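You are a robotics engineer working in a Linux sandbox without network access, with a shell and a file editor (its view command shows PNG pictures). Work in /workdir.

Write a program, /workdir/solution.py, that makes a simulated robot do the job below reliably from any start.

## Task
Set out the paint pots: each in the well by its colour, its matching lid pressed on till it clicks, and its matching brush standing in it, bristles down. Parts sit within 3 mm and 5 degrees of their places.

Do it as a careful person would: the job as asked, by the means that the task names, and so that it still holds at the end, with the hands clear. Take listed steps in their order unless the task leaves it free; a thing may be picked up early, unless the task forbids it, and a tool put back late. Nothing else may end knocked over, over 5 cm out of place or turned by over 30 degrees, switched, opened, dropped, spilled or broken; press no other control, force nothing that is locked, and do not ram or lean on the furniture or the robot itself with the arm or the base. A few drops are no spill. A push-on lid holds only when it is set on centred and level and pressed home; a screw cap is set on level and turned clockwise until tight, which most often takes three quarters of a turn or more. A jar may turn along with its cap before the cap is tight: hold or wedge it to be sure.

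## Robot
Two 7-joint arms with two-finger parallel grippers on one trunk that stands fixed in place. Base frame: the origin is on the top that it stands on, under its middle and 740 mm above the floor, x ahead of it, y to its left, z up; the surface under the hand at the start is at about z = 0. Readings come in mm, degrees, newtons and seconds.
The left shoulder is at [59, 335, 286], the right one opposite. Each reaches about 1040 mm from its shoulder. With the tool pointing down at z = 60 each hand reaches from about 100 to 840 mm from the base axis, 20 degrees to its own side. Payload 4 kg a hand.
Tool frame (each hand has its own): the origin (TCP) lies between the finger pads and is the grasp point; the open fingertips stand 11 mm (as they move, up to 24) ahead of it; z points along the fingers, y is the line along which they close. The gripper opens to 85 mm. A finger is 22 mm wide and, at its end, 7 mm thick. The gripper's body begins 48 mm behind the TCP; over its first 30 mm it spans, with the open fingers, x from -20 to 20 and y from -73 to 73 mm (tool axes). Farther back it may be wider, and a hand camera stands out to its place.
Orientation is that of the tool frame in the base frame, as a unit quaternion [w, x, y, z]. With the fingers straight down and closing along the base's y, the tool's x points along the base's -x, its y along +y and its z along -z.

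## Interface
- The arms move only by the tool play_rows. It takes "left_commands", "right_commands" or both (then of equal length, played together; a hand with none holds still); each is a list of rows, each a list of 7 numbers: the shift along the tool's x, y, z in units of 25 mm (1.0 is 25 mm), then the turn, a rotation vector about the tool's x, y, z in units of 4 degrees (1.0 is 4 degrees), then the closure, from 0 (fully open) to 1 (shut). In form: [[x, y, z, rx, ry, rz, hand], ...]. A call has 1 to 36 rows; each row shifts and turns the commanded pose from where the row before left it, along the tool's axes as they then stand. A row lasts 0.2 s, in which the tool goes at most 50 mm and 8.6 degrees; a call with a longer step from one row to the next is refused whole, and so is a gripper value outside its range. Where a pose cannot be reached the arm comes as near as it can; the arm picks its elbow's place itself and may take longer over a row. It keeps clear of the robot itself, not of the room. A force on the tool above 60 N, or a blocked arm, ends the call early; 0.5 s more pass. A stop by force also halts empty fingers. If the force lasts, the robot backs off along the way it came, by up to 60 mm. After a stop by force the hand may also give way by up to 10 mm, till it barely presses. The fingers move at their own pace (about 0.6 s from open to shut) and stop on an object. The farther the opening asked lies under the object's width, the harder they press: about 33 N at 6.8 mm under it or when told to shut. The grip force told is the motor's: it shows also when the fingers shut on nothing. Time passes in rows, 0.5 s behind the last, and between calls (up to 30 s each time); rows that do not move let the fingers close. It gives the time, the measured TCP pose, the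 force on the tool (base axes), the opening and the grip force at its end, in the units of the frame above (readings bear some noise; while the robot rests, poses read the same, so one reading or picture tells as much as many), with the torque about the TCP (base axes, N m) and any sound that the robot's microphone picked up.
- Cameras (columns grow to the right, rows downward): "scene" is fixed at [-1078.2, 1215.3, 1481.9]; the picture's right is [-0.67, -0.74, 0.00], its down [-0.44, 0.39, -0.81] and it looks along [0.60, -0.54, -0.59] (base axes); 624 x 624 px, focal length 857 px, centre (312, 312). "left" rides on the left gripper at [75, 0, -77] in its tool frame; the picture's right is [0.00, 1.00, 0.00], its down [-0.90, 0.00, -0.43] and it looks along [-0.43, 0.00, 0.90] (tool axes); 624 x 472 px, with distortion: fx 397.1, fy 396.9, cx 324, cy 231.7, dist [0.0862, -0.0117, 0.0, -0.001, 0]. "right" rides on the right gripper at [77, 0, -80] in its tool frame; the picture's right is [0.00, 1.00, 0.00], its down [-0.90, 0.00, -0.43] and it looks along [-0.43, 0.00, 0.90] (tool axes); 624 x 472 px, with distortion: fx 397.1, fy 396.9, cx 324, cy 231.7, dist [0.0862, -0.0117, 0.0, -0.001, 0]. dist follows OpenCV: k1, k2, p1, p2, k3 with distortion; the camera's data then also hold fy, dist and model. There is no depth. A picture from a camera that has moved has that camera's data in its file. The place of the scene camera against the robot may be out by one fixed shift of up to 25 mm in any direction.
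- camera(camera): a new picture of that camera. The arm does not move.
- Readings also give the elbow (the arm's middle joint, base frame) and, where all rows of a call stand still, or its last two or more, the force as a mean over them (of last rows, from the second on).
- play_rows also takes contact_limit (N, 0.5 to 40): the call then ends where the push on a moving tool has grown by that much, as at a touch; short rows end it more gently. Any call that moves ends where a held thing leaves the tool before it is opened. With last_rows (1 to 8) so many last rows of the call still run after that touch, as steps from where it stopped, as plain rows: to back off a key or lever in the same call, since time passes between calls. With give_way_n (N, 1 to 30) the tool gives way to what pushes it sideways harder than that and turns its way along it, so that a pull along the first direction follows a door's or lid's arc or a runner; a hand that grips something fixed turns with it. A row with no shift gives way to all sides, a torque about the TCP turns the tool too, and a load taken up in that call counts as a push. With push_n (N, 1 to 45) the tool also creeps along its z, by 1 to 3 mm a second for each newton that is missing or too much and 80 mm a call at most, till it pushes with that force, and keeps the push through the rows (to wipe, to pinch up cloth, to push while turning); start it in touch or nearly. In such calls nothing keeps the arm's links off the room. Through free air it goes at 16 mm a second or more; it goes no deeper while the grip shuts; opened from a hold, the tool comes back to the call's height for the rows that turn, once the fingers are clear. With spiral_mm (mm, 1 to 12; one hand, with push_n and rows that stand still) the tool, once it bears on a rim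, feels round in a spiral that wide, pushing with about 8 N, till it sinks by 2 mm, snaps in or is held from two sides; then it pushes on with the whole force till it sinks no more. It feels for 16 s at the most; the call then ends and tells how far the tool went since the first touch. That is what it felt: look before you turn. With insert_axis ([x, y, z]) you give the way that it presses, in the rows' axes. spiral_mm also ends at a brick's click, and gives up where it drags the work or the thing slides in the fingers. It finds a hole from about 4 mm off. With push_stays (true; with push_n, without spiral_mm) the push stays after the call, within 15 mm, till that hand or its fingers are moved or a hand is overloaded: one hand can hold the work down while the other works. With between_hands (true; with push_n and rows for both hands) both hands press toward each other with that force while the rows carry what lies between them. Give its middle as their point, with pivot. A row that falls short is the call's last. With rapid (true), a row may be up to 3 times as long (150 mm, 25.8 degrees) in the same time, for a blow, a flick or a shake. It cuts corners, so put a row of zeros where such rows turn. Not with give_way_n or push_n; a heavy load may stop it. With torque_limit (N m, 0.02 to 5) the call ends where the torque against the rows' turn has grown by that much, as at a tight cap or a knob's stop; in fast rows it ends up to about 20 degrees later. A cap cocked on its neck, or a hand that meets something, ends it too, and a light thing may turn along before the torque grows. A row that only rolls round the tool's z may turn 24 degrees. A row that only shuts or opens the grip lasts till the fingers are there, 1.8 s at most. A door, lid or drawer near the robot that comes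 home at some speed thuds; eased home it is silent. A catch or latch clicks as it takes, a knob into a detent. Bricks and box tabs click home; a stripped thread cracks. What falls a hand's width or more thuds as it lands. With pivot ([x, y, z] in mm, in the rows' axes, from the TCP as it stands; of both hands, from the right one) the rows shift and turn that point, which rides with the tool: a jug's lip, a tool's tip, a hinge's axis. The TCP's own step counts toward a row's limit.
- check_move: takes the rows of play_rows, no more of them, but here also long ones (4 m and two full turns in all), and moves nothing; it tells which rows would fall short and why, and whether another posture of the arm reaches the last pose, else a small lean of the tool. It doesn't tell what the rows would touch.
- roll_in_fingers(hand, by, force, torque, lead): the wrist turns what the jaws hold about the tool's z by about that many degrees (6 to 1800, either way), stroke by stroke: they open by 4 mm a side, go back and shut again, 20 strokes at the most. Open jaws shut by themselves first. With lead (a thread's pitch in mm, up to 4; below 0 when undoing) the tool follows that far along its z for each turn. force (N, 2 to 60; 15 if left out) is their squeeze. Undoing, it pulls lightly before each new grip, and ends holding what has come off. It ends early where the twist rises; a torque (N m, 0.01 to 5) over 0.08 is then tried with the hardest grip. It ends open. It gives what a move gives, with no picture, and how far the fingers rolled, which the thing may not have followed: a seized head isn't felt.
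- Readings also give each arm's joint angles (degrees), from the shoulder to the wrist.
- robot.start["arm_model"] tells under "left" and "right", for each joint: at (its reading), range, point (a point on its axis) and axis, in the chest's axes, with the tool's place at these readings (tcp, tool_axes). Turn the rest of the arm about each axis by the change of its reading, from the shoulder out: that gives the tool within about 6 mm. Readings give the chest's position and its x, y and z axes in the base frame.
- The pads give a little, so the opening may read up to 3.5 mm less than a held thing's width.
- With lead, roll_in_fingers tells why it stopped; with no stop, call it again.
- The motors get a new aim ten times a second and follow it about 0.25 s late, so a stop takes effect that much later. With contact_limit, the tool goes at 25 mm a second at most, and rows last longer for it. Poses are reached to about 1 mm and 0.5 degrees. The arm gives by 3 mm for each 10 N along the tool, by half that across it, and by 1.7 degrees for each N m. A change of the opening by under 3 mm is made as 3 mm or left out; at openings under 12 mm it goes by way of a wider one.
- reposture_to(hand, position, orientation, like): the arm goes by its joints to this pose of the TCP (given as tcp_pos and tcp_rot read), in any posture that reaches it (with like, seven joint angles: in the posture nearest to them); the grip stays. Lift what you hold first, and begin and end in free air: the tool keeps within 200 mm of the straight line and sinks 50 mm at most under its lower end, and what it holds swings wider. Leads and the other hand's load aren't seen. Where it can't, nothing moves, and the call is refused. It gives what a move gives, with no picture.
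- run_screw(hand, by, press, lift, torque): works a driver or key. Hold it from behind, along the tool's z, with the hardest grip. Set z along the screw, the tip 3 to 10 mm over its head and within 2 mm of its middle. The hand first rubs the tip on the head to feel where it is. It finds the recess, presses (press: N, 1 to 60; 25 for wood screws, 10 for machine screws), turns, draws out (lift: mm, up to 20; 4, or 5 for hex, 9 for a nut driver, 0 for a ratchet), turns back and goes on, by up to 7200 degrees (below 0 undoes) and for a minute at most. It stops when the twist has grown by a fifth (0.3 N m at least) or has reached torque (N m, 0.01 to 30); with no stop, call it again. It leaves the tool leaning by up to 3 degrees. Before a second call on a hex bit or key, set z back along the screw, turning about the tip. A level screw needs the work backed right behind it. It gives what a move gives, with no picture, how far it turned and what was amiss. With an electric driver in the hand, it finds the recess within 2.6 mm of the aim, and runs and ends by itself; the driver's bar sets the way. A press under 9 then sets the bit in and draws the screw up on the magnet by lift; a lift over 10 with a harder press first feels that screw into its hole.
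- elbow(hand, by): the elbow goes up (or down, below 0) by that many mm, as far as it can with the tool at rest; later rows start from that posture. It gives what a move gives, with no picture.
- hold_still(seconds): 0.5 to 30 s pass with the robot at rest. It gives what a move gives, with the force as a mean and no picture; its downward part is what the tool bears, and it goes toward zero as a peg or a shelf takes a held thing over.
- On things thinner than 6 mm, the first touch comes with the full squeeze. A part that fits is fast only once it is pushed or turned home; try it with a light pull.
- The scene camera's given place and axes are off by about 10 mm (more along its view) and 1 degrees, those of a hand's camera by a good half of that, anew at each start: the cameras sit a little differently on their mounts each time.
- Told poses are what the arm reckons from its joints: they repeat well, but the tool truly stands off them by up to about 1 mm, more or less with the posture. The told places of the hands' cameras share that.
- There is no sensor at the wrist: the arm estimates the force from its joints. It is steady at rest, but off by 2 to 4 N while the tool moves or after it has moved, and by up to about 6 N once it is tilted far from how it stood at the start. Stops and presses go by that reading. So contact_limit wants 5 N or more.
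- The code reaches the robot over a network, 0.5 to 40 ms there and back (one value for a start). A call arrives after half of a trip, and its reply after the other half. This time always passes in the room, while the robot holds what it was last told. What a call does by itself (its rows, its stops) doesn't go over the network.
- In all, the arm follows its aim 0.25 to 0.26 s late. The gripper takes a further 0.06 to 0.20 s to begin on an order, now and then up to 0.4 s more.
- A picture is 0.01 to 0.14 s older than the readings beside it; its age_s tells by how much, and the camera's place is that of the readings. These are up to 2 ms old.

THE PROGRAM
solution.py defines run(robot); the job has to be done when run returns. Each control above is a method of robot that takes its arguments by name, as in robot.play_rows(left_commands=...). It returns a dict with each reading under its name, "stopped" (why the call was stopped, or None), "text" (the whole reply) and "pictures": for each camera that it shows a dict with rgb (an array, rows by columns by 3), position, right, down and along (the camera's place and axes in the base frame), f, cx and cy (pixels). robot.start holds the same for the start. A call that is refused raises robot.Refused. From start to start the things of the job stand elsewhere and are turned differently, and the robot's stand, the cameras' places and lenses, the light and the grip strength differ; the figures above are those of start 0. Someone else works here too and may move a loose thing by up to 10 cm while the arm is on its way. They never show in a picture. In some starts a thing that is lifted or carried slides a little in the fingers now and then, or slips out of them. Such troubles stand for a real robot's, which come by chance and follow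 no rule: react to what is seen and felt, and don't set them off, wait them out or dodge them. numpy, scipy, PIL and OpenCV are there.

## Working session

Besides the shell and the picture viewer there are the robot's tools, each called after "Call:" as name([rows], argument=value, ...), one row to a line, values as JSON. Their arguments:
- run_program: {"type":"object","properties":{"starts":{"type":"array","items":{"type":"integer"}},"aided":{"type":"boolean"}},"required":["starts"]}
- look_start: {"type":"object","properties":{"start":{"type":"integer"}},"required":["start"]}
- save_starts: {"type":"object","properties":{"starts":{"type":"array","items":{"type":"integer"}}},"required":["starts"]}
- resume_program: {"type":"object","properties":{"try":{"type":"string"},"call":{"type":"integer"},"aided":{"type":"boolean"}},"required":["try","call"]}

Start 0 reads:
clock: 0.0
left_tcp_pos: [431.9, 157.6, 323.6]
left_tcp_rot: [0.0, 0.0, 1.0, 0.0]
left_ft_force: [0.0, 0.0, 0.0]
left_wrist_torque: [0.0, 0.0, 0.0]
left_gripper_width: 85.2
left_grip_force: 0.0
left_joint angles: [-10.1, 20.3, -49.3, 86.1, 15.5, 80.7, 140.0]
left_elbow: [198.1, 361.9, 682.0]
right_tcp_pos: [471.9, -269.8, 345.3]
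right_tcp_rot: [0.001, 0.0, 1.0, 0.0]
right_ft_force: [0.0, 0.0, 0.0]
right_wrist_torque: [0.0, 0.0, 0.0]
right_gripper_width: 85.2
right_grip_force: 0.0
right_joint angles: [-36.1, 30.4, -74.7, 81.2, 29.2, 89.9, 143.7]
right_elbow: [221.9, -460.9, 651.9]
chest position: [0.0, -0.0, 285.8]
chest axes: [[1.0, -0.0002, 0.0], [0.0002, 1.0, 0.0], [0.0, 0.0, 1.0]]
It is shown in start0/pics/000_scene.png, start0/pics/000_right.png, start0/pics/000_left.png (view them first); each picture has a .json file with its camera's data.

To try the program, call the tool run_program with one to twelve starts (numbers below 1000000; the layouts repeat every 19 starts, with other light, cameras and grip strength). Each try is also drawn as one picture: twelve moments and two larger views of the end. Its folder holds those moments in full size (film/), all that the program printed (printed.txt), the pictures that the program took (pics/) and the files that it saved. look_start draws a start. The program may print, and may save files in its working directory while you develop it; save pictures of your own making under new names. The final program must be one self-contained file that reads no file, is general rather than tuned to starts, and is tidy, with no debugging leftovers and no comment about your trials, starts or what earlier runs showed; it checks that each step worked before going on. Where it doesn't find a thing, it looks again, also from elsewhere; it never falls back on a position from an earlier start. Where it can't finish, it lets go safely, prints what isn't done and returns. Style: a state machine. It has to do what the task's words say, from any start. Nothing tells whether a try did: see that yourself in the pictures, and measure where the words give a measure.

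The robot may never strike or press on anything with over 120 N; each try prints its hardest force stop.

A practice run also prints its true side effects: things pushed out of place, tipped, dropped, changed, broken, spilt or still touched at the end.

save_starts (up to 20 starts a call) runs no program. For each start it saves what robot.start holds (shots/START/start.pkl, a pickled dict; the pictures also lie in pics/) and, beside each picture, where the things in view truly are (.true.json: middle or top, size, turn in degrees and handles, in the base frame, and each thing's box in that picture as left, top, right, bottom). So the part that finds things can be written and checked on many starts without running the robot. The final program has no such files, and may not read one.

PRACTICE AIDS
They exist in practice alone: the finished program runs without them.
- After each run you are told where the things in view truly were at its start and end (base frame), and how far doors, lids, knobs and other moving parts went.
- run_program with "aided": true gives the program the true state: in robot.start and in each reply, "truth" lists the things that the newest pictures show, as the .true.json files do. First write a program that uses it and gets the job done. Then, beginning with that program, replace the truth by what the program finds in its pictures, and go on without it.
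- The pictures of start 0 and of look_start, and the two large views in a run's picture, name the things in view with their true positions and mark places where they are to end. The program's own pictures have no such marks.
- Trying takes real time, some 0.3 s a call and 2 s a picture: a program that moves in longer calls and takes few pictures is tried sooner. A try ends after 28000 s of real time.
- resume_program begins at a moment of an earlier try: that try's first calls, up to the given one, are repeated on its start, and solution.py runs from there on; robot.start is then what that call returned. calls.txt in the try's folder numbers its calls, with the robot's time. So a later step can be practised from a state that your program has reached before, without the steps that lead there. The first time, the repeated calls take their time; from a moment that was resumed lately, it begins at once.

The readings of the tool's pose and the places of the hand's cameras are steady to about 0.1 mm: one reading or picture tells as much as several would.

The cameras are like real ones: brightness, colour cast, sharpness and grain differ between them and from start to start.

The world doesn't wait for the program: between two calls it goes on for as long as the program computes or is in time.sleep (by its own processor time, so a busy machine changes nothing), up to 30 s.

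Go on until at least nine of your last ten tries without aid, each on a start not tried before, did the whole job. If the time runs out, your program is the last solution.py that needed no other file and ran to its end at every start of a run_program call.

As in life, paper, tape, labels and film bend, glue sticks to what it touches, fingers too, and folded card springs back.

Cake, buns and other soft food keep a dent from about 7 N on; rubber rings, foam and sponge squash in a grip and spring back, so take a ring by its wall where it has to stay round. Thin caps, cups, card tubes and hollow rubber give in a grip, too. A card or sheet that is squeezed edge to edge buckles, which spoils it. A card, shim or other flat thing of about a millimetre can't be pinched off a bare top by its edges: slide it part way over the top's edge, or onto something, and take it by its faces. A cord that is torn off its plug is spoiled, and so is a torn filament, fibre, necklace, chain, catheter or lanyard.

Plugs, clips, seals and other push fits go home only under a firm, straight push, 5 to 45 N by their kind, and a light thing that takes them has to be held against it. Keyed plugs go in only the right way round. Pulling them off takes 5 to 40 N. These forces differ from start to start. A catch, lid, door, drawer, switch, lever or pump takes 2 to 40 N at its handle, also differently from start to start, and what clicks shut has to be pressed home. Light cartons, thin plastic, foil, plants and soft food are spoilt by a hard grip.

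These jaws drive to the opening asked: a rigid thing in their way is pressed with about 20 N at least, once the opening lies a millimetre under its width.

```bash
cd /workdir; ls -laR . | head -50; cat start0/pics/*.json; nproc; free -g; python3 -c "import cv2, numpy, scipy; print(cv2.__version__, numpy.__version__, scipy.__version__)"
```

```text
.:
total 16
drwxr-xr-x  4 agent agent 4096 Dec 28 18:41 .
drwxr-xr-x 22 root  root  4096 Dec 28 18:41 ..
drwxr-xr-x  2 agent agent 4096 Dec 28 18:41 pics
drwxr-xr-x  3 agent agent 4096 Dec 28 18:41 start0

./pics:
total 8
drwxr-xr-x 2 agent agent 4096 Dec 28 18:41 .
drwxr-xr-x 4 agent agent 4096 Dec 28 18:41 ..

./start0:
total 12
drwxr-xr-x 3 agent agent 4096 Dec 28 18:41 .
drwxr-xr-x 4 agent agent 4096 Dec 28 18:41 ..
drwxr-xr-x 2 agent agent 4096 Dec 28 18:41 pics

./start0/pics:
total 1240
drwxr-xr-x 2 agent agent   4096 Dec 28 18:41 .
drwxr-xr-x 3 agent agent   4096 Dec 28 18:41 ..
-rw-r--r-- 1 agent agent    269 Jan  1  1970 000_left.json
-rw-r--r-- 1 agent agent 403246 Jan  1  1970 000_left.png
-rw-r--r-- 1 agent agent    268 Jan  1  1970 000_right.json
-rw-r--r-- 1 agent agent 359996 Jan  1  1970 000_right.png
-rw-r--r-- 1 agent agent    199 Jan  1  1970 000_scene.json
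-rw-r--r-- 1 agent agent 480784 Jan  1  1970 000_scene.png
{"position": [356.7, 158.6, 400.2], "right": [0.0019, 1.0, -0.0014], "down": [0.9022, -0.0012, 0.4313], "along": [0.4313, -0.0021, -0.9022], "f": 397.1, "cx": 324.0, "cy": 231.7, "fy": 396.9, "dist": [0.0862, -0.0117, 0.0, -0.001, 0], "model": "radial", "age_s": 0.025}{"position": [393.8, -270.1, 425.6], "right": [0.0023, 1.0, -0.001], "down": [0.9017, -0.0017, 0.4324], "along": [0.4324, -0.0018, -0.9017], "f": 397.1, "cx": 324.0, "cy": 231.7, "fy": 396.9, "dist": [0.0862, -0.0117, 0.0, -0.001, 0], "model": "radial", "age_s": 0.02}{"position": [-1078.2, 1215.3, 1481.9], "right": [-0.6709, -0.7415, 0.0], "down": [-0.436, 0.3944, -0.8089], "along": [0.5998, -0.5427, -0.5879], "f": 857.2, "cx": 312.0, "cy": 312.0, "age_s": 0.015}2
               total        used        free      shared  buff/cache   available
Mem:               3           0           3           0           0           3
Swap:              0           0           0
4.12.0 2.3.5 1.16.1
```

View /workdir/start0/pics/000_scene.png

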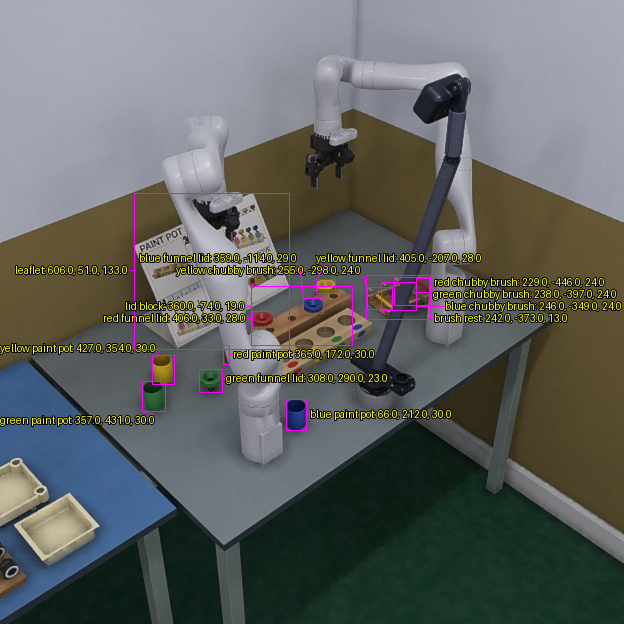

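View /workdir/start0/pics/000_left.png

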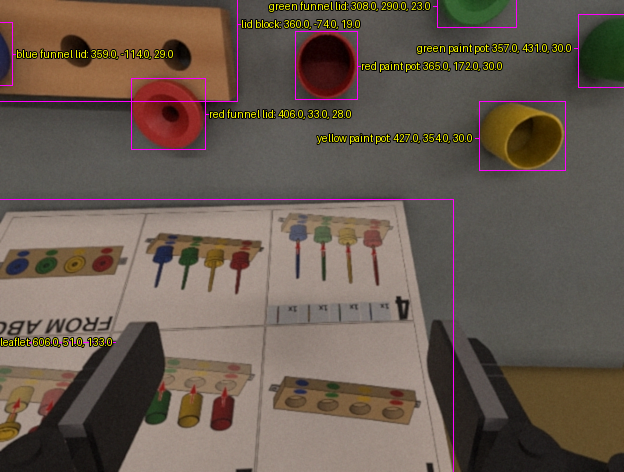

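View /workdir/start0/pics/000_right.png

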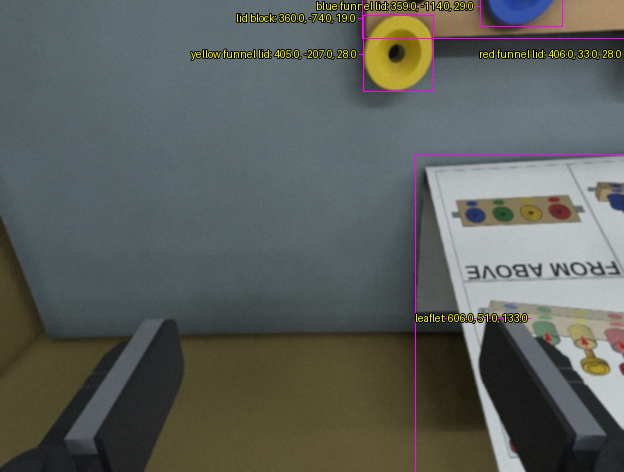

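Call:
save_starts(starts=[0,1,2,3,4,5,6,7,8,9,10,11,12,13,14,15,16,17,18])

```text
shots/0: start.pkl, pics/000_scene.true.json, pics/000_right.true.json, pics/000_left.true.json
shots/1: start.pkl, pics/000_scene.true.json, pics/000_right.true.json, pics/000_left.true.json
shots/2: start.pkl, pics/000_scene.true.json, pics/000_right.true.json, pics/000_left.true.json
shots/3: start.pkl, pics/000_scene.true.json, pics/000_right.true.json, pics/000_left.true.json
shots/4: start.pkl, pics/000_scene.true.json, pics/000_right.true.json, pics/000_left.true.json
shots/5: start.pkl, pics/000_scene.true.json, pics/000_right.true.json, pics/000_left.true.json
shots/6: start.pkl, pics/000_scene.true.json, pics/000_right.true.json, pics/000_left.true.json
shots/7: start.pkl, pics/000_scene.true.json, pics/000_right.true.json, pics/000_left.true.json
shots/8: start.pkl, pics/000_scene.true.json, pics/000_right.true.json, pics/000_left.true.json
shots/9: start.pkl, pics/000_scene.true.json, pics/000_right.true.json, pics/000_left.true.json
shots/10: start.pkl, pics/000_scene.true.json, pics/000_right.true.json, pics/000_left.true.json
shots/11: start.pkl, pics/000_scene.true.json, pics/000_right.true.json, pics/000_left.true.json
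shots/12: start.pkl, pics/000_scene.true.json, pics/000_right.true.json, pics/000_left.true.json
shots/13: start.pkl, pics/000_scene.true.json, pics/000_right.true.json, pics/000_left.true.json
shots/14: start.pkl, pics/000_scene.true.json, pics/000_right.true.json, pics/000_left.true.json
shots/15: start.pkl, pics/000_scene.true.json, pics/000_right.true.json, pics/000_left.true.json
shots/16: start.pkl, pics/000_scene.true.json, pics/000_right.true.json, pics/000_left.true.json
shots/17: start.pkl, pics/000_scene.true.json, pics/000_right.true.json, pics/000_left.true.json
shots/18: start.pkl, pics/000_scene.true.json, pics/000_right.true.json, pics/000_left.true.json
```

```bash
cd /workdir; ls -R shots/0; cat shots/0/pics/000_scene.true.json; echo; python3 -c "
import pickle
d=pickle.load(open('shots/0/start.pkl','rb'))
for k,v in d.items():
    if k=='pictures':
        for c,p in v.items(): print(c,{a:(b if a!='rgb' else b.shape) for a,b in p.items()})
    else: print(k,repr(v))
"
```

```text
shots/0:
pics
start.pkl

shots/0/pics:
000_left.json
000_left.png
000_left.true.json
000_right.json
000_right.png
000_right.true.json
000_scene.json
000_scene.png
000_scene.true.json
{"time_s": 0.0, "things": [{"name": "red paint pot", "centre": [365.0, 172.0, 30.0], "size": [50.0, 50.0, 60.0], "yaw": -107.0, "tilt": 0, "foot_top_z": [0.0, 60.0], "box": [223, 345, 229, 364]}, {"name": "red chubby brush", "centre": [229.0, -446.0, 24.0], "size": [11.0, 11.0, 160.0], "yaw": -100.0, "tilt": 90, "foot_top_z": [18.0, 31.0], "box": [416, 278, 430, 292]}, {"name": "yellow paint pot", "centre": [427.0, 354.0, 30.0], "size": [50.0, 50.0, 60.0], "yaw": -87.0, "tilt": 0, "foot_top_z": [0.0, 60.0], "box": [152, 355, 174, 384]}, {"name": "yellow chubby brush", "centre": [255.0, -298.0, 24.0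], "size": [11.0, 11.0, 160.0], "yaw": -100.0, "tilt": 90, "foot_top_z": [18.0, 31.0], "box": [367, 287, 392, 309]}, {"name": "green paint pot", "centre": [357.0, 431.0, 30.0], "size": [50.0, 50.0, 60.0], "yaw": 91.0, "tilt": 0, "foot_top_z": [0.0, 60.0], "box": [142, 381, 165, 411]}, {"name": "green chubby brush", "centre": [238.0, -397.0, 24.0], "size": [11.0, 11.0, 160.0], "yaw": -100.0, "tilt": 90, "foot_top_z": [18.0, 31.0], "box": [394, 277, 429, 305]}, {"name": "blue paint pot", "centre": [66.0, 212.0, 30.0], "size": [50.0, 50.0, 60.0], "yaw": 81.0, "tilt": 0, "foot_top_z": [0.0, 60.0], "box": [286, 399, 306, 430]}, {"name": "blue chubby brush", "centre": [246.0, -349.0, 24.0], "size": [11.0, 11.0, 160.0], "yaw": -100.0, "tilt": 90, "foot_top_z": [18.0, 31.0], "box": [381, 282, 416, 310]}, {"name": "red funnel lid", "centre": [406.0, 33.0, 28.0], "size": [57.0, 57.0, 45.0], "yaw": 12.0, "tilt": 4, "foot_top_z": [3.0, 53.0], "box": [252, 311, 273, 327]}, {"name": "yellow funnel lid", "centre": [405.0, -207.0, 28.0], "size": [57.0, 57.0, 45.0], "yaw": 158.0, "tilt": 4, "foot_top_z": [3.0, 53.0], "box": [316, 279, 335, 293]}, {"name": "green funnel lid", "centre": [308.0, 290.0, 23.0], "size": [57.0, 57.0, 45.0], "yaw": -109.0, "tilt": 0, "foot_top_z": [0.0, 45.0], "box": [199, 369, 222, 392]}, {"name": "blue funnel lid", "centre": [359.0, -114.0, 29.0], "size": [57.0, 57.0, 45.0], "yaw": -90.0, "tilt": 0, "foot_top_z": [6.0, 51.0], "box": [303, 298, 323, 313]}, {"name": "leaflet", "centre": [606.0, 51.0, 133.0], "size": [420.0, 193.0, 265.0], "yaw": -88.0, "tilt": 0, "foot_top_z": [0.0, 265.0], "box": [134, 193, 289, 349]}, {"name": "lid block", "centre": [360.0, -74.0, 19.0], "size": [320.0, 70.0, 38.0], "yaw": -90.0, "tilt": 0, "foot_top_z": [0.0, 38.0], "box": [251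, 286, 352, 345]}, {"name": "brush rest", "centre": [242.0, -373.0, 13.0], "size": [200.0, 110.0, 26.0], "yaw": -100.0, "tilt": 0, "foot_top_z": [0.0, 26.0], "box": [366, 275, 430, 319]}]}
stopped None
text 'clock: 0.0\nleft_tcp_pos: [431.9, 157.6, 323.6]\nleft_tcp_rot: [0.0, 0.0, 1.0, 0.0]\nleft_ft_force: [0.0, 0.0, 0.0]\nleft_wrist_torque: [0.0, 0.0, 0.0]\nleft_gripper_width: 85.2\nleft_grip_force: 0.0\nleft_joint angles: [-10.1, 20.3, -49.3, 86.1, 15.5, 80.7, 140.0]\nleft_elbow: [198.1, 361.9, 682.0]\nright_tcp_pos: [471.9, -269.8, 345.3]\nright_tcp_rot: [0.001, 0.0, 1.0, 0.0]\nright_ft_force: [0.0, 0.0, 0.0]\nright_wrist_torque: [0.0, 0.0, 0.0]\nright_gripper_width: 85.2\nright_grip_force: 0.0\nright_joint angles: [-36.1, 30.4, -74.7, 81.2, 29.2, 89.9, 143.7]\nright_elbow: [221.9, -460.9, 651.9]\nchest position: [0.0, -0.0, 285.8]\nchest axes: [[1.0, -0.0002, 0.0], [0.0002, 1.0, 0.0], [0.0, 0.0, 1.0]]'
clock 0.0
left_tcp_pos [431.9, 157.6, 323.6]
left_tcp_rot [0.0, 0.0, 1.0, 0.0]
left_ft_force [0.0, 0.0, 0.0]
left_wrist_torque [0.0, 0.0, 0.0]
left_gripper_width 85.2
left_grip_force 0.0
left_joint angles [-10.1, 20.3, -49.3, 86.1, 15.5, 80.7, 140.0]
left_elbow [198.1, 361.9, 682.0]
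right_tcp_pos [471.9, -269.8, 345.3]
right_tcp_rot [0.001, 0.0, 1.0, 0.0]
right_ft_force [0.0, 0.0, 0.0]
right_wrist_torque [0.0, 0.0, 0.0]
right_gripper_width 85.2
right_grip_force 0.0
right_joint angles [-36.1, 30.4, -74.7, 81.2, 29.2, 89.9, 143.7]
right_elbow [221.9, -460.9, 651.9]
chest position [0.0, -0.0, 285.8]
chest axes [[1.0, -0.0002, 0.0], [0.0002, 1.0, 0.0], [0.0, 0.0, 1.0]]
scene {'position': array([-1078.2,  1215.3,  1481.9]), 'right': array([-0.6709, -0.7415,  0.    ]), 'down': array([-0.436 ,  0.3944, -0.8089]), 'along': array([ 0.5998, -0.5427, -0.5879]), 'f': 857.2, 'cx': 312.0, 'cy': 312.0, 'age_s': 0.015, 'rgb': (624, 624, 3)}
right {'position': array([ 393.8, -270.1,  425.6]), 'right': array([ 0.0023,  1.    , -0.001 ]), 'down': array([ 0.9017, -0.0017,  0.4324]), 'along': array([ 0.4324, -0.0018, -0.9017]), 'f': 397.1, 'cx': 324.0, 'cy': 231.7, 'fy': 396.9, 'dist': array([ 0.0862, -0.0117,  0.    , -0.001 ,  0.    ]), 'model': 'radial', 'age_s': 0.02, 'rgb': (472, 624, 3)}
left {'position': array([356.7, 158.6, 400.2]), 'right': array([ 0.0019,  1.    , -0.0014]), 'down': array([ 0.9022, -0.0012,  0.4313]), 'along': array([ 0.4313, -0.0021, -0.9022]), 'f': 397.1, 'cx': 324.0, 'cy': 231.7, 'fy': 396.9, 'dist': array([ 0.0862, -0.0117,  0.    , -0.001 ,  0.    ]), 'model': 'radial', 'age_s': 0.025, 'rgb': (472, 624, 3)}
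arm_model {'left': {'at': [-10.08, 20.32, -49.33, 86.06, 15.48, 80.72, 140.03], 'range': [[-175.0, 175.0], [-126.0, 126.0], [-175.0, 175.0], [2.0, 145.0], [-175.0, 175.0], [-117.0, 117.0], [-175.0, 175.0]], 'point': [[60.0, 330.0, -128.3], [59.1, 335.3, 0.0], [129.9, 354.4, 197.3], [198.1, 362.3, 396.3], [352.0, 225.2, 364.3], [432.0, 157.9, 347.2], [431.8, 157.8, 179.7]], 'axis': [[0.0, 0.0, -1.0], [-0.175, 0.9846, 0.0], [0.342, 0.0608, 0.9377], [0.5862, 0.7661, -0.2634], [0.7562, -0.6341, -0.1615], [0.6426, 0.7662, 0.0], [-0.0002, 0.0002, -1.0]], 'slides': [False, False, False, False, False, False, False], 'tcp': [431.8, 157.8, 37.7], 'tool_axes': [[-1.0, 0.0002, 0.0002], [0.0002, 1.0, 0.0002], [-0.0002, 0.0002, -1.0]]}, 'right': {'at': [-36.14, 30.4, -74.7, 81.22, 29.23, 89.91, 143.69], 'range': [[-175.0, 175.0], [-126.0, 126.0], [-175.0, 175.0], [2.0, 145.0], [-175.0, 175.0], [-117.0, 117.0], [-175.0, 175.0]], 'point': [[60.0, -330.0, -128.3], [56.8, -334.3, 0.0], [139.0, -402.3, 181.5], [221.7, -460.5, 366.1], [386.5, -332.7, 369.1], [471.7, -269.9, 369.1], [471.8, -269.7, 201.6]], 'axis': [[0.0, 0.0, 1.0], [0.5897, 0.8076, 0.0], [-0.4086, 0.2984, -0.8626], [-0.5163, 0.7038, 0.488], [-0.8062, -0.5917, 0.0003], [-0.5917, 0.8062, -0.0003], [-0.0012, -0.0004, 1.0]], 'slides': [False, False, False, False, False, False, False], 'tcp': [472.0, -269.6, 59.6], 'tool_axes': [[-1.0, 0.0006, -0.0012], [0.0006, 1.0, 0.0004], [0.0012, 0.0004, -1.0]]}}
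```

```bash
cd /workdir; python3 -c "
import json,pickle
for s in range(19):
    d=pickle.load(open(f'shots/{s}/start.pkl','rb'))
    th={}
    for c in ['scene','left','right']:
        for t in json.load(open(f'shots/{s}/pics/000_{c}.true.json'))['things']: th[t['name']]=t
    print('---',s,d['left_tcp_pos'],d['left_tcp_rot'],d['right_tcp_pos'],d['right_tcp_rot'],d['chest position'], d['pictures']['scene']['position'])
    for n in sorted(th,key=lambda n:n.split()[::-1]):
        t=th[n]; print('  ',n,t['centre'],t['size'],t['yaw'],t['tilt'],t['foot_top_z'],{k:v for k,v in t.items() if k not in ('name','centre','size','yaw','tilt','foot_top_z','box')})
" | sed 's/\.0//g'
```

```text
--- 0 [431.9, 157.6, 323.6] [0, 0, 1, 0] [471.9, -269.8, 345.3] [001, 0, 1, 0] [0, -0, 285.8] [-1078.2  1215.3  1481.9]
   lid block [360, -74, 19] [320, 70, 38] -90 0 [0, 38] {}
   blue chubby brush [246, -349, 24] [11, 11, 160] -100 90 [18, 31] {}
   green chubby brush [238, -397, 24] [11, 11, 160] -100 90 [18, 31] {}
   red chubby brush [229, -446, 24] [11, 11, 160] -100 90 [18, 31] {}
   yellow chubby brush [255, -298, 24] [11, 11, 160] -100 90 [18, 31] {}
   leaflet [606, 51, 133] [420, 193, 265] -88 0 [0, 265] {}
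   blue funnel lid [359, -114, 29] [57, 57, 45] -90 0 [6, 51] {}
   green funnel lid [308, 290, 23] [57, 57, 45] -109 0 [0, 45] {}
   red funnel lid [406, 33, 28] [57, 57, 45] 12 4 [3, 53] {}
   yellow funnel lid [405, -207, 28] [57, 57, 45] 158 4 [3, 53] {}
   blue paint pot [66, 212, 30] [50, 50, 60] 81 0 [0, 60] {}
   green paint pot [357, 431, 30] [50, 50, 60] 91 0 [0, 60] {}
   red paint pot [365, 172, 30] [50, 50, 60] -107 0 [0, 60] {}
   yellow paint pot [427, 354, 30] [50, 50, 60] -87 0 [0, 60] {}
   brush rest [242, -373, 13] [200, 110, 26] -100 0 [0, 26] {}
--- 1 [536.1, 91, 267.6] [0, 0, 1, 0] [551.3, -386.1, 255.7] [0, 0, 1, 0] [0, -0.1, 285.7] [-197.8  445.1  800. ]
   lid block [325, -104, 19] [320, 70, 38] -93 0 [0, 38] {}
   blue chubby brush [310, -372, 24] [11, 11, 160] -98 90 [18, 31] {}
   green chubby brush [303, -420, 24] [11, 11, 160] -98 90 [18, 31] {}
   red chubby brush [296, -470, 24] [11, 11, 160] -98 90 [18, 31] {}
   yellow chubby brush [317, -321, 24] [11, 11, 160] -98 90 [18, 31] {}
   leaflet [533, -79, 133] [420, 193, 265] -90 0 [0, 265] {}
   blue funnel lid [323, -144, 29] [57, 57, 45] -93 0 [6, 51] {}
   green funnel lid [305, 103, 29] [57, 57, 45] -172 90 [-11, 68] {}
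   red funnel lid [392, -54, 20] [57, 57, 45] -106 60 [-26, 66] {}
   yellow funnel lid [318, -224, 29] [57, 57, 45] -93 0 [6, 51] {}
   blue paint pot [175, 162, 30] [50, 50, 60] -19 0 [0, 60] {}
   green paint pot [208, 361, 30] [50, 50, 60] -108 0 [0, 60] {}
   red paint pot [364, 212, 30] [50, 50, 60] -16 0 [0, 60] {}
   brush rest [306, -396, 13] [200, 110, 26] -98 0 [0, 26] {}
--- 2 [407.1, 213.5, 319.3] [0, 0, 1, 0] [432, -158.1, 290.2] [0, 001, 1, 0] [-0.1, 0, 285.8] [  14.7 -138.7 1036.6]
   lid block [441, -29, 19] [320, 70, 38] -78 0 [0, 38] {}
   blue chubby brush [246, -320, 24] [11, 11, 160] -60 90 [18, 31] {}
   green chubby brush [269, -362, 24] [11, 11, 160] -60 90 [18, 31] {}
   red chubby brush [294, -406, 24] [11, 11, 160] -60 90 [18, 31] {}
   yellow chubby brush [220, -275, 24] [11, 11, 160] -60 90 [18, 31] {}
   leaflet [653, -61, 133] [420, 193, 265] -84 0 [0, 265] {}
   blue funnel lid [449, -68, 29] [57, 57, 45] -78 0 [6, 51] {}
   green funnel lid [477, 104, 20] [57, 57, 45] -103 60 [-26, 66] {}
   red funnel lid [432, 10, 29] [57, 57, 45] -78 0 [6, 51] {}
   yellow funnel lid [476, -213, 20] [57, 57, 45] 107 60 [-21, 61] {}
   blue paint pot [265, 251, 30] [50, 50, 60] -147 0 [0, 60] {}
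   green paint pot [193, 411, 30] [50, 50, 60] -43 0 [0, 60] {}
   red paint pot [486, 256, 30] [50, 50, 60] -48 0 [0, 60] {}
   yellow paint pot [395, 317, 30] [50, 50, 60] 131 0 [0, 60] {}
   brush rest [258, -341, 13] [200, 110, 26] -60 0 [0, 26] {}
--- 3 [481.6, 251.8, 249] [0, 0, 1, 0] [449.1, -99.7, 301.4] [0, 001, 1, 0] [-0.2, -0.1, 285.9] [-186.7 -310.   823. ]
   lid block [430, 20, 19] [320, 70, 38] -90 0 [0, 38] {}
   blue chubby brush [220, -259, 24] [11, 11, 160] -85 90 [18, 31] {}
   green chubby brush [224, -307, 24] [11, 11, 160] -85 90 [18, 31] {}
   red chubby brush [229, -357, 24] [11, 11, 160] -85 90 [18, 31] {}
   yellow chubby brush [215, -207, 24] [11, 11, 160] -85 90 [18, 31] {}
   leaflet [645, 9, 133] [420, 193, 265] -98 0 [0, 265] {}
   blue funnel lid [430, -20, 29] [57, 57, 45] -90 0 [6, 51] {}
   green funnel lid [430, 140, 29] [57, 57, 45] -90 0 [6, 51] {}
   red funnel lid [430, 60, 29] [57, 57, 45] -90 0 [6, 51] {}
   yellow funnel lid [408, -180, 23] [57, 57, 45] -167 0 [0, 45] {}
   blue paint pot [212, 306, 30] [50, 50, 60] -21 0 [0, 60] {}
   green paint pot [275, 420, 30] [50, 50, 60] -122 0 [0, 60] {}
   red paint pot [427, 255, 30] [50, 50, 60] -28 0 [0, 60] {}
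   yellow paint pot [377, 406, 30] [50, 50, 60] -151 0 [0, 60] {}
   brush rest [222, -283, 13] [200, 110, 26] -85 0 [0, 26] {}
--- 4 [375.2, -28.2, 247.4] [0, 0, 1, 0] [406.3, -477, 278.5] [0, 0, 1, 001] [-0.1, -0.1, 285.8] [ -14.9 -661.5  915.1]
   lid block [451, -131, 19] [320, 70, 38] -90 0 [0, 38] {}
   blue chubby brush [339, -491, 24] [11, 11, 160] -118 90 [18, 31] {}
   green chubby brush [316, -533, 24] [11, 11, 160] -118 90 [18, 31] {}
   red chubby brush [293, -577, 24] [11, 11, 160] -118 90 [18, 31] {}
   yellow chubby brush [363, -445, 24] [11, 11, 160] -118 90 [18, 31] {}
   leaflet [653, -198, 133] [420, 193, 265] -94 0 [0, 265] {}
   blue funnel lid [451, -171, 29] [57, 57, 45] -90 0 [6, 51] {}
   green funnel lid [446, 62, 20] [57, 57, 45] -136 60 [-26, 66] {}
   red funnel lid [452, -91, 29] [57, 57, 45] -90 0 [6, 51] {}
   yellow funnel lid [451, -251, 29] [57, 57, 45] -90 0 [6, 51] {}
   green paint pot [55, 194, 30] [50, 50, 60] 141 0 [0, 60] {}
   red paint pot [354, 84, 30] [50, 50, 60] -99 0 [0, 60] {}
   yellow paint pot [225, 301, 30] [50, 50, 60] 85 0 [0, 60] {}
   brush rest [328, -512, 13] [200, 110, 26] -118 0 [0, 26] {}
--- 5 [449.9, 94.9, 261.9] [0, 0, 1, 0] [414.8, -350.9, 323.5] [0, 001, 1, 0] [0, -0.1, 286] [ -60.  -491.9  875.9]
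   lid block [430, -80, 19] [320, 70, 38] -90 0 [0, 38] {}
   blue chubby brush [240, -339, 24] [11, 11, 160] -122 90 [18, 31] {}
   green chubby brush [214, -380, 24] [11, 11, 160] -122 90 [18, 31] {}
   red chubby brush [188, -423, 24] [11, 11, 160] -122 90 [18, 31] {}
   yellow chubby brush [267, -295, 24] [11, 11, 160] -122 90 [18, 31] {}
   leaflet [666, -146, 133] [420, 193, 265] -91 0 [0, 265] {}
   blue funnel lid [476, -71, 28] [57, 57, 45] -35 4 [3, 53] {}
   green funnel lid [493, 61, 20] [57, 57, 45] -139 60 [-23, 63] {}
   red funnel lid [384, -9, 28] [57, 57, 45] -113 3 [3, 52] {}
   yellow funnel lid [384, -142, 28] [57, 57, 45] 6 4 [3, 52] {}
   blue paint pot [140, 51, 30] [50, 50, 60] 93 0 [0, 60] {}
   green paint pot [247, 365, 30] [50, 50, 60] 46 0 [0, 60] {}
   red paint pot [387, 145, 30] [50, 50, 60] 162 0 [0, 60] {}
   yellow paint pot [237, 248, 30] [50, 50, 60] -31 0 [0, 60] {}
   brush rest [227, -359, 13] [200, 110, 26] -122 0 [0, 26] {}
--- 6 [376.3, -18.3, 247.7] [001, -001, 1, 0] [450.5, -603.1, 260.2] [001, 001, 1, -001] [-0.1, -0.1, 285.8] [-170.5  348.4  865.7]
   lid block [459, -240, 19] [320, 70, 38] -93 0 [0, 38] {}
   blue chubby brush [193, -471, 24] [11, 11, 160] -55 90 [18, 31] {}
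   green chubby brush [220, -511, 24] [11, 11, 160] -55 90 [18, 31] {}
   red chubby brush [249, -552, 24] [11, 11, 160] -55 90 [18, 31] {}
   yellow chubby brush [163, -429, 24] [11, 11, 160] -55 90 [18, 31] {}
   leaflet [648, -148, 133] [420, 193, 265] -96 0 [0, 265] {}
   blue funnel lid [457, -280, 29] [57, 57, 45] -93 0 [6, 51] {}
   green funnel lid [466, -120, 29] [57, 57, 45] -93 0 [6, 51] {}
   red funnel lid [461, -200, 29] [57, 57, 45] -93 0 [6, 51] {}
   yellow funnel lid [453, -360, 29] [57, 57, 45] -93 0 [6, 51] {}
   blue paint pot [171, 136, 30] [50, 50, 60] -82 0 [0, 60] {}
   green paint pot [268, 299, 30] [50, 50, 60] -155 0 [0, 60] {}
   red paint pot [440, 48, 30] [50, 50, 60] 121 0 [0, 60] {}
   yellow paint pot [451, 142, 30] [50, 50, 60] -113 0 [0, 60] {}
   brush rest [207, -491, 13] [200, 110, 26] -55 0 [0, 26] {}
--- 7 [541.9, 379.6, 287.6] [0, 0, 1, 0] [443.2, -121.5, 300.3] [001, -001, 1, 001] [-0.1, 0.1, 285.8] [-235.5 -423.7  796.1]
   lid block [405, 94, 19] [320, 70, 38] -83 0 [0, 38] {}
   blue chubby brush [298, -274, 24] [11, 11, 160] -92 90 [18, 31] {}
   green chubby brush [296, -322, 24] [11, 11, 160] -92 90 [18, 31] {}
   red chubby brush [294, -372, 24] [11, 11, 160] -92 90 [18, 31] {}
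   yellow chubby brush [300, -222, 24] [11, 11, 160] -92 90 [18, 31] {}
   leaflet [637, 28, 133] [420, 193, 265] -92 0 [0, 265] {}
   blue funnel lid [476, 3, 20] [57, 57, 45] 133 60 [-21, 60] {}
   green funnel lid [391, 213, 29] [57, 57, 45] -83 0 [6, 51] {}
   red funnel lid [401, 134, 29] [57, 57, 45] -83 0 [6, 51] {}
   yellow funnel lid [413, -94, 20] [57, 57, 45] 147 61 [-26, 65] {}
   blue paint pot [161, 210, 30] [50, 50, 60] 9 0 [0, 60] {}
   green paint pot [153, 365, 30] [50, 50, 60] 5 0 [0, 60] {}
   red paint pot [337, 322, 30] [50, 50, 60] -26 0 [0, 60] {}
   yellow paint pot [417, 476, 30] [50, 50, 60] -34 0 [0, 60] {}
   brush rest [297, -298, 13] [200, 110, 26] -92 0 [0, 26] {}
--- 8 [424.8, 175.5, 262.4] [0, 0, 1, 0] [474.4, -265.1, 318.4] [0, 0, 1, 0] [-0, 0.1, 285.7] [  48.9 -259.7 1022.8]
   lid block [408, 24, 19] [320, 70, 38] -94 0 [0, 38] {}
   blue chubby brush [270, -318, 24] [11, 11, 160] -117 90 [18, 31] {}
   green chubby brush [248, -361, 24] [11, 11, 160] -117 90 [18, 31] {}
   red chubby brush [225, -406, 24] [11, 11, 160] -117 90 [18, 31] {}
   yellow chubby brush [293, -272, 24] [11, 11, 160] -117 90 [18, 31] {}
   leaflet [631, -74, 133] [420, 193, 265] -90 0 [0, 265] {}
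   blue funnel lid [457, -93, 20] [57, 57, 45] -139 60 [-21, 60] {}
   green funnel lid [416, 144, 29] [57, 57, 45] -94 0 [6, 51] {}
   red funnel lid [410, 64, 29] [57, 57, 45] -94 0 [6, 51] {}
   yellow funnel lid [451, -244, 23] [57, 57, 45] 32 0 [0, 45] {}
   blue paint pot [172, 201, 30] [50, 50, 60] 102 0 [0, 60] {}
   green paint pot [196, 380, 30] [50, 50, 60] -61 0 [0, 60] {}
   red paint pot [399, 241, 30] [50, 50, 60] 92 0 [0, 60] {}
   yellow paint pot [358, 414, 30] [50, 50, 60] -137 0 [0, 60] {}
   brush rest [259, -340, 13] [200, 110, 26] -117 0 [0, 26] {}
--- 9 [431.9, 157.6, 338.8] [0, 001, 1, 0] [487.2, -242.6, 264.8] [001, 001, 1, 0] [0.1, -0, 285.8] [-158.5 -363.3  895.6]
   lid block [416, 6, 19] [320, 70, 38] -88 0 [0, 38] {}
   blue chubby brush [272, -313, 24] [11, 11, 160] -120 90 [18, 31] {}
   green chubby brush [248, -355, 24] [11, 11, 160] -120 90 [18, 31] {}
   yellow chubby brush [298, -268, 24] [11, 11, 160] -120 90 [18, 31] {}
   leaflet [672, 32, 133] [420, 193, 265] -92 0 [0, 265] {}
   blue funnel lid [479, -72, 20] [57, 57, 45] -106 61 [-26, 65] {}
   green funnel lid [479, 138, 20] [57, 57, 45] 79 61 [-26, 65] {}
   red funnel lid [415, 46, 29] [57, 57, 45] -88 0 [6, 51] {}
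   yellow funnel lid [472, -182, 23] [57, 57, 45] 167 0 [0, 45] {}
   blue paint pot [136, 150, 30] [50, 50, 60] -50 0 [0, 60] {}
   green paint pot [361, 297, 30] [50, 50, 60] -86 0 [0, 60] {}
   red paint pot [464, 256, 30] [50, 50, 60] -83 0 [0, 60] {}
   yellow paint pot [406, 381, 30] [50, 50, 60] -132 0 [0, 60] {}
   brush rest [260, -334, 13] [200, 110, 26] -120 0 [0, 26] {}
--- 10 [453.8, 299.6, 314.8] [001, -001, 1, 0] [369, -73.9, 336.1] [002, 0, 1, 0] [0, 0.2, 286.1] [-190.4  440.9  915.4]
   lid block [358, 60, 19] [320, 70, 38] -95 0 [0, 38] {}
   blue chubby brush [218, -274, 24] [11, 11, 160] -74 90 [18, 31] {}
   green chubby brush [231, -320, 24] [11, 11, 160] -75 90 [18, 31] {}
   red chubby brush [244, -368, 24] [11, 11, 160] -75 90 [18, 31] {}
   yellow chubby brush [204, -224, 24] [11, 11, 160] -75 90 [18, 31] {}
   leaflet [587, 179, 133] [420, 193, 265] -93 0 [0, 265] {}
   blue funnel lid [355, 20, 29] [57, 57, 45] -95 0 [6, 51] {}
   green funnel lid [400, 273, 23] [57, 57, 45] 28 0 [0, 45] {}
   red funnel lid [362, 100, 29] [57, 57, 45] -95 0 [6, 51] {}
   yellow funnel lid [412, -69, 20] [57, 57, 45] -154 60 [-21, 60] {}
   blue paint pot [79, 197, 30] [50, 50, 60] 82 0 [0, 60] {}
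   green paint pot [87, 443, 30] [50, 50, 60] 58 0 [0, 60] {}
   red paint pot [300, 283, 30] [50, 50, 60] -163 0 [0, 60] {}
   yellow paint pot [368, 378, 30] [50, 50, 60] 54 0 [0, 60] {}
   brush rest [224, -297, 13] [200, 110, 26] -75 0 [0, 26] {}
--- 11 [543, -23.4, 343.8] [0, 0, 1, -001] [411.9, -472.8, 301.3] [001, -001, 1, 0] [-0, -0.1, 285.7] [-103.4  201.8  856.7]
   lid block [397, -207, 19] [320, 70, 38] -88 0 [0, 38] {}
   blue chubby brush [222, -479, 24] [11, 11, 160] -72 90 [18, 31] {}
   green chubby brush [237, -525, 24] [11, 11, 160] -72 90 [18, 31] {}
   red chubby brush [253, -572, 24] [11, 11, 160] -72 90 [18, 31] {}
   yellow chubby brush [206, -430, 24] [11, 11, 160] -72 90 [18, 31] {}
   leaflet [660, -249, 133] [420, 193, 265] -87 0 [0, 265] {}
   blue funnel lid [398, -247, 29] [57, 57, 45] -88 0 [6, 51] {}
   green funnel lid [494, -59, 23] [57, 57, 45] 175 0 [0, 45] {}
   red funnel lid [396, -167, 29] [57, 57, 45] -88 0 [6, 51] {}
   yellow funnel lid [505, -339, 23] [57, 57, 45] 0 0 [0, 45] {}
   blue paint pot [135, -45, 30] [50, 50, 60] 104 0 [0, 60] {}
   green paint pot [167, 157, 30] [50, 50, 60] -115 0 [0, 60] {}
   red paint pot [389, 86, 30] [50, 50, 60] -88 0 [0, 60] {}
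   yellow paint pot [511, 90, 30] [50, 50, 60] 50 0 [0, 60] {}
   brush rest [229, -502, 13] [200, 110, 26] -72 0 [0, 26] {}
--- 12 [477.9, 341.3, 352.9] [001, 001, 1, 0] [432.9, -155.4, 248.4] [0, 0, 1, 0] [0, -0.1, 285.9] [147.9 863.6 629.8]
   lid block [398, 20, 19] [320, 70, 38] -88 0 [0, 38] {}
   blue chubby brush [370, -257, 24] [11, 11, 160] -70 90 [18, 31] {}
   green chubby brush [386, -302, 24] [11, 11, 160] -70 90 [18, 31] {}
   red chubby brush [404, -349, 24] [11, 11, 160] -70 90 [18, 31] {}
   yellow chubby brush [352, -208, 24] [11, 11, 160] -70 90 [18, 31] {}
   leaflet [637, 8, 133] [420, 193, 265] -95 0 [0, 265] {}
   blue funnel lid [399, -20, 29] [57, 57, 45] -88 0 [6, 51] {}
   green funnel lid [394, 140, 29] [57, 57, 45] -88 0 [6, 51] {}
   red funnel lid [463, 84, 20] [57, 57, 45] -43 60 [-26, 66] {}
   yellow funnel lid [402, -100, 29] [57, 57, 45] -88 0 [6, 51] {}
   blue paint pot [161, 257, 30] [50, 50, 60] 93 0 [0, 60] {}
   green paint pot [254, 445, 30] [50, 50, 60] 17 0 [0, 60] {}
   red paint pot [366, 261, 30] [50, 50, 60] 160 0 [0, 60] {}
   yellow paint pot [282, 272, 30] [50, 50, 60] 128 0 [0, 60] {}
   brush rest [378, -280, 13] [200, 110, 26] -70 0 [0, 26] {}
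--- 13 [542.9, 24.4, 341.2] [0, 0, 1, 0] [431.4, -454.7, 259.2] [0, 0, 1, 0] [0, -0.1, 285.8] [-120.1  427.   821.3]
   lid block [330, -130, 19] [320, 70, 38] -90 0 [0, 38] {}
   blue chubby brush [169, -450, 24] [11, 11, 160] -95 90 [18, 31] {}
   green chubby brush [164, -498, 24] [11, 11, 160] -95 90 [18, 31] {}
   red chubby brush [160, -548, 24] [11, 11, 160] -95 90 [18, 31] {}
   yellow chubby brush [173, -399, 24] [11, 11, 160] -95 90 [18, 31] {}
   leaflet [554, -85, 133] [420, 193, 265] -88 0 [0, 265] {}
   blue funnel lid [330, -170, 29] [57, 57, 45] -90 0 [6, 51] {}
   green funnel lid [292, 112, 23] [57, 57, 45] 97 0 [0, 45] {}
   red funnel lid [400, -49, 23] [57, 57, 45] -89 0 [0, 45] {}
   yellow funnel lid [330, -250, 29] [57, 57, 45] -90 0 [6, 51] {}
   blue paint pot [182, 159, 30] [50, 50, 60] -130 0 [0, 60] {}
   green paint pot [53, 192, 30] [50, 50, 60] -160 0 [0, 60] {}
   red paint pot [320, 194, 30] [50, 50, 60] 28 0 [0, 60] {}
   yellow paint pot [346, 307, 30] [50, 50, 60] -99 0 [0, 60] {}
   brush rest [166, -474, 13] [200, 110, 26] -95 0 [0, 26] {}
--- 14 [424, 177.2, 321.1] [0, 0, 1, 0] [492.5, -230.3, 282.2] [001, 001, 1, 0] [-0.1, -0.1, 285.8] [-176.5  416.1  890. ]
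   lid block [413, 6, 19] [320, 70, 38] -91 0 [0, 38] {}
   blue chubby brush [398, -276, 24] [11, 11, 160] -94 90 [18, 31] {}
   green chubby brush [394, -325, 24] [11, 11, 160] -94 90 [18, 31] {}
   red chubby brush [391, -375, 24] [11, 11, 160] -94 90 [18, 31] {}
   yellow chubby brush [401, -225, 24] [11, 11, 160] -94 90 [18, 31] {}
   leaflet [653, 79, 133] [420, 193, 265] -85 0 [0, 265] {}
   blue funnel lid [412, -34, 29] [57, 57, 45] -91 0 [6, 51] {}
   green funnel lid [443, 225, 23] [57, 57, 45] -142 0 [0, 45] {}
   red funnel lid [414, 46, 29] [57, 57, 45] -91 0 [6, 51] {}
   yellow funnel lid [456, -133, 27] [57, 57, 45] -46 4 [2, 53] {}
   blue paint pot [93, 188, 30] [50, 50, 60] 56 0 [0, 60] {}
   green paint pot [337, 312, 30] [50, 50, 60] -180 0 [0, 60] {}
   red paint pot [309, 233, 30] [50, 50, 60] -26 0 [0, 60] {}
   yellow paint pot [481, 345, 30] [50, 50, 60] -161 0 [0, 60] {}
   brush rest [396, -301, 13] [200, 110, 26] -94 0 [0, 26] {}
--- 15 [372.8, -50.9, 328.8] [0, 0, 1, 0] [420.2, -506.6, 312.1] [0, 0, 1, 0] [-0.2, 0.1, 285.9] [-214.7  298.2  880.5]
   lid block [366, -178, 19] [320, 70, 38] -97 0 [0, 38] {}
   blue chubby brush [355, -447, 24] [11, 11, 160] -101 90 [18, 31] {}
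   green chubby brush [345, -495, 24] [11, 11, 160] -101 90 [18, 31] {}
   red chubby brush [335, -544, 24] [11, 11, 160] -101 90 [18, 31] {}
   yellow chubby brush [365, -397, 24] [11, 11, 160] -101 90 [18, 31] {}
   leaflet [618, -126, 133] [420, 193, 265] -91 0 [0, 265] {}
   blue funnel lid [361, -218, 29] [57, 57, 45] -97 0 [6, 51] {}
   green funnel lid [401, 81, 23] [57, 57, 45] 159 0 [0, 45] {}
   red funnel lid [419, -129, 28] [57, 57, 45] -73 4 [3, 53] {}
   yellow funnel lid [351, -297, 29] [57, 57, 45] -97 0 [6, 51] {}
   blue paint pot [98, 78, 30] [50, 50, 60] 137 0 [0, 60] {}
   green paint pot [117, 227, 30] [50, 50, 60] -6 0 [0, 60] {}
   red paint pot [235, 98, 30] [50, 50, 60] -174 0 [0, 60] {}
   yellow paint pot [261, 237, 30] [50, 50, 60] -42 0 [0, 60] {}
   brush rest [350, -471, 13] [200, 110, 26] -101 0 [0, 26] {}
--- 16 [413.7, 200.8, 344.3] [0, 0, 1, -001] [443.8, -119.8, 262.5] [0, 0, 1, 0] [0.2, 0, 285.8] [ -65.7  -55.8 1058.4]
   lid block [450, -4, 19] [320, 70, 38] -82 0 [0, 38] {}
   blue chubby brush [413, -327, 24] [11, 11, 160] -122 90 [18, 31] {}
   green chubby brush [388, -368, 24] [11, 11, 160] -122 90 [18, 31] {}
   red chubby brush [361, -411, 24] [11, 11, 160] -122 90 [18, 31] {}
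   yellow chubby brush [440, -283, 24] [11, 11, 160] -122 90 [18, 31] {}
   leaflet [649, -18, 133] [420, 193, 265] -86 0 [0, 265] {}
   blue funnel lid [455, -43, 29] [57, 57, 45] -82 0 [6, 51] {}
   green funnel lid [434, 115, 29] [57, 57, 45] -82 0 [6, 51] {}
   red funnel lid [444, 36, 29] [57, 57, 45] -82 0 [6, 51] {}
   yellow funnel lid [465, -123, 29] [57, 57, 45] -82 0 [6, 51] {}
   blue paint pot [235, 240, 30] [50, 50, 60] -43 0 [0, 60] {}
   green paint pot [328, 425, 30] [50, 50, 60] -81 0 [0, 60] {}
   red paint pot [371, 304, 30] [50, 50, 60] 144 0 [0, 60] {}
   yellow paint pot [224, 459, 30] [50, 50, 60] 59 0 [0, 60] {}
   brush rest [400, -347, 13] [200, 110, 26] -122 0 [0, 26] {}
--- 17 [422, 182.7, 307.2] [0, 0, 1, 0] [419.8, -186.9, 324] [-002, 001, 1, 002] [-0, -0.1, 285.7] [  85.4   96.7 1089.8]
   lid block [474, -2, 19] [320, 70, 38] -90 0 [0, 38] {}
   blue chubby brush [289, -337, 24] [11, 11, 160] -58 90 [18, 31] {}
   green chubby brush [315, -378, 24] [11, 11, 160] -58 90 [18, 31] {}
   red chubby brush [341, -420, 24] [11, 11, 160] -58 90 [18, 31] {}
   yellow chubby brush [261, -293, 24] [11, 11, 160] -58 90 [18, 31] {}
   leaflet [631, -21, 133] [420, 193, 265] -92 0 [0, 265] {}
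   blue funnel lid [474, -42, 29] [57, 57, 45] -90 0 [6, 51] {}
   green funnel lid [473, 221, 23] [57, 57, 45] -173 0 [0, 45] {}
   red funnel lid [474, 38, 29] [57, 57, 45] -90 0 [6, 51] {}
   yellow funnel lid [474, -122, 29] [57, 57, 45] -90 0 [6, 51] {}
   blue paint pot [304, 273, 30] [50, 50, 60] 132 0 [0, 60] {}
   green paint pot [350, 444, 30] [50, 50, 60] 50 0 [0, 60] {}
   red paint pot [390, 259, 30] [50, 50, 60] -72 0 [0, 60] {}
   yellow paint pot [514, 368, 30] [50, 50, 60] 45 0 [0, 60] {}
   brush rest [302, -357, 13] [200, 110, 26] -58 0 [0, 26] {}
--- 18 [429.9, 162.7, 316.5] [0, 0, 1, 0] [441.3, -127.8, 334.6] [0, 0, 1, 001] [-0, 0, 285.8] [-474.  1026.9 1259.7]
   lid block [404, -48, 19] [320, 70, 38] -79 0 [0, 38] {}
   blue chubby brush [250, -377, 24] [11, 11, 160] -59 90 [18, 31] {}
   green chubby brush [275, -418, 24] [11, 11, 160] -59 90 [18, 31] {}
   red chubby brush [301, -460, 24] [11, 11, 160] -59 90 [18, 31] {}
   yellow chubby brush [223, -332, 24] [11, 11, 160] -59 90 [18, 31] {}
   leaflet [627, -94, 133] [420, 193, 265] -91 0 [0, 265] {}
   blue funnel lid [412, -87, 29] [57, 57, 45] -79 0 [6, 51] {}
   green funnel lid [307, 222, 23] [57, 57, 45] -155 0 [0, 45] {}
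   red funnel lid [396, -8, 29] [57, 57, 45] -79 0 [6, 51] {}
   yellow funnel lid [428, -165, 29] [57, 57, 45] -79 0 [6, 51] {}
   blue paint pot [286, 321, 30] [50, 50, 60] 94 0 [0, 60] {}
   green paint pot [149, 379, 30] [50, 50, 60] -3 0 [0, 60] {}
   red paint pot [396, 245, 30] [50, 50, 60] 175 0 [0, 60] {}
   yellow paint pot [310, 409, 30] [50, 50, 60] 101 0 [0, 60] {}
```

```bash
cd /workdir; mkdir -p v; python3 -c "
import cv2,numpy as np
for k in range(5):
    ims=[cv2.imread(f'shots/{s%19}/pics/000_scene.png') for s in range(k*4,k*4+4)]
    cv2.imwrite(f'v/scenes{k}.png',np.vstack([np.hstack(ims[:2]),np.hstack(ims[2:])]))
"
```

```text
(no output)
```

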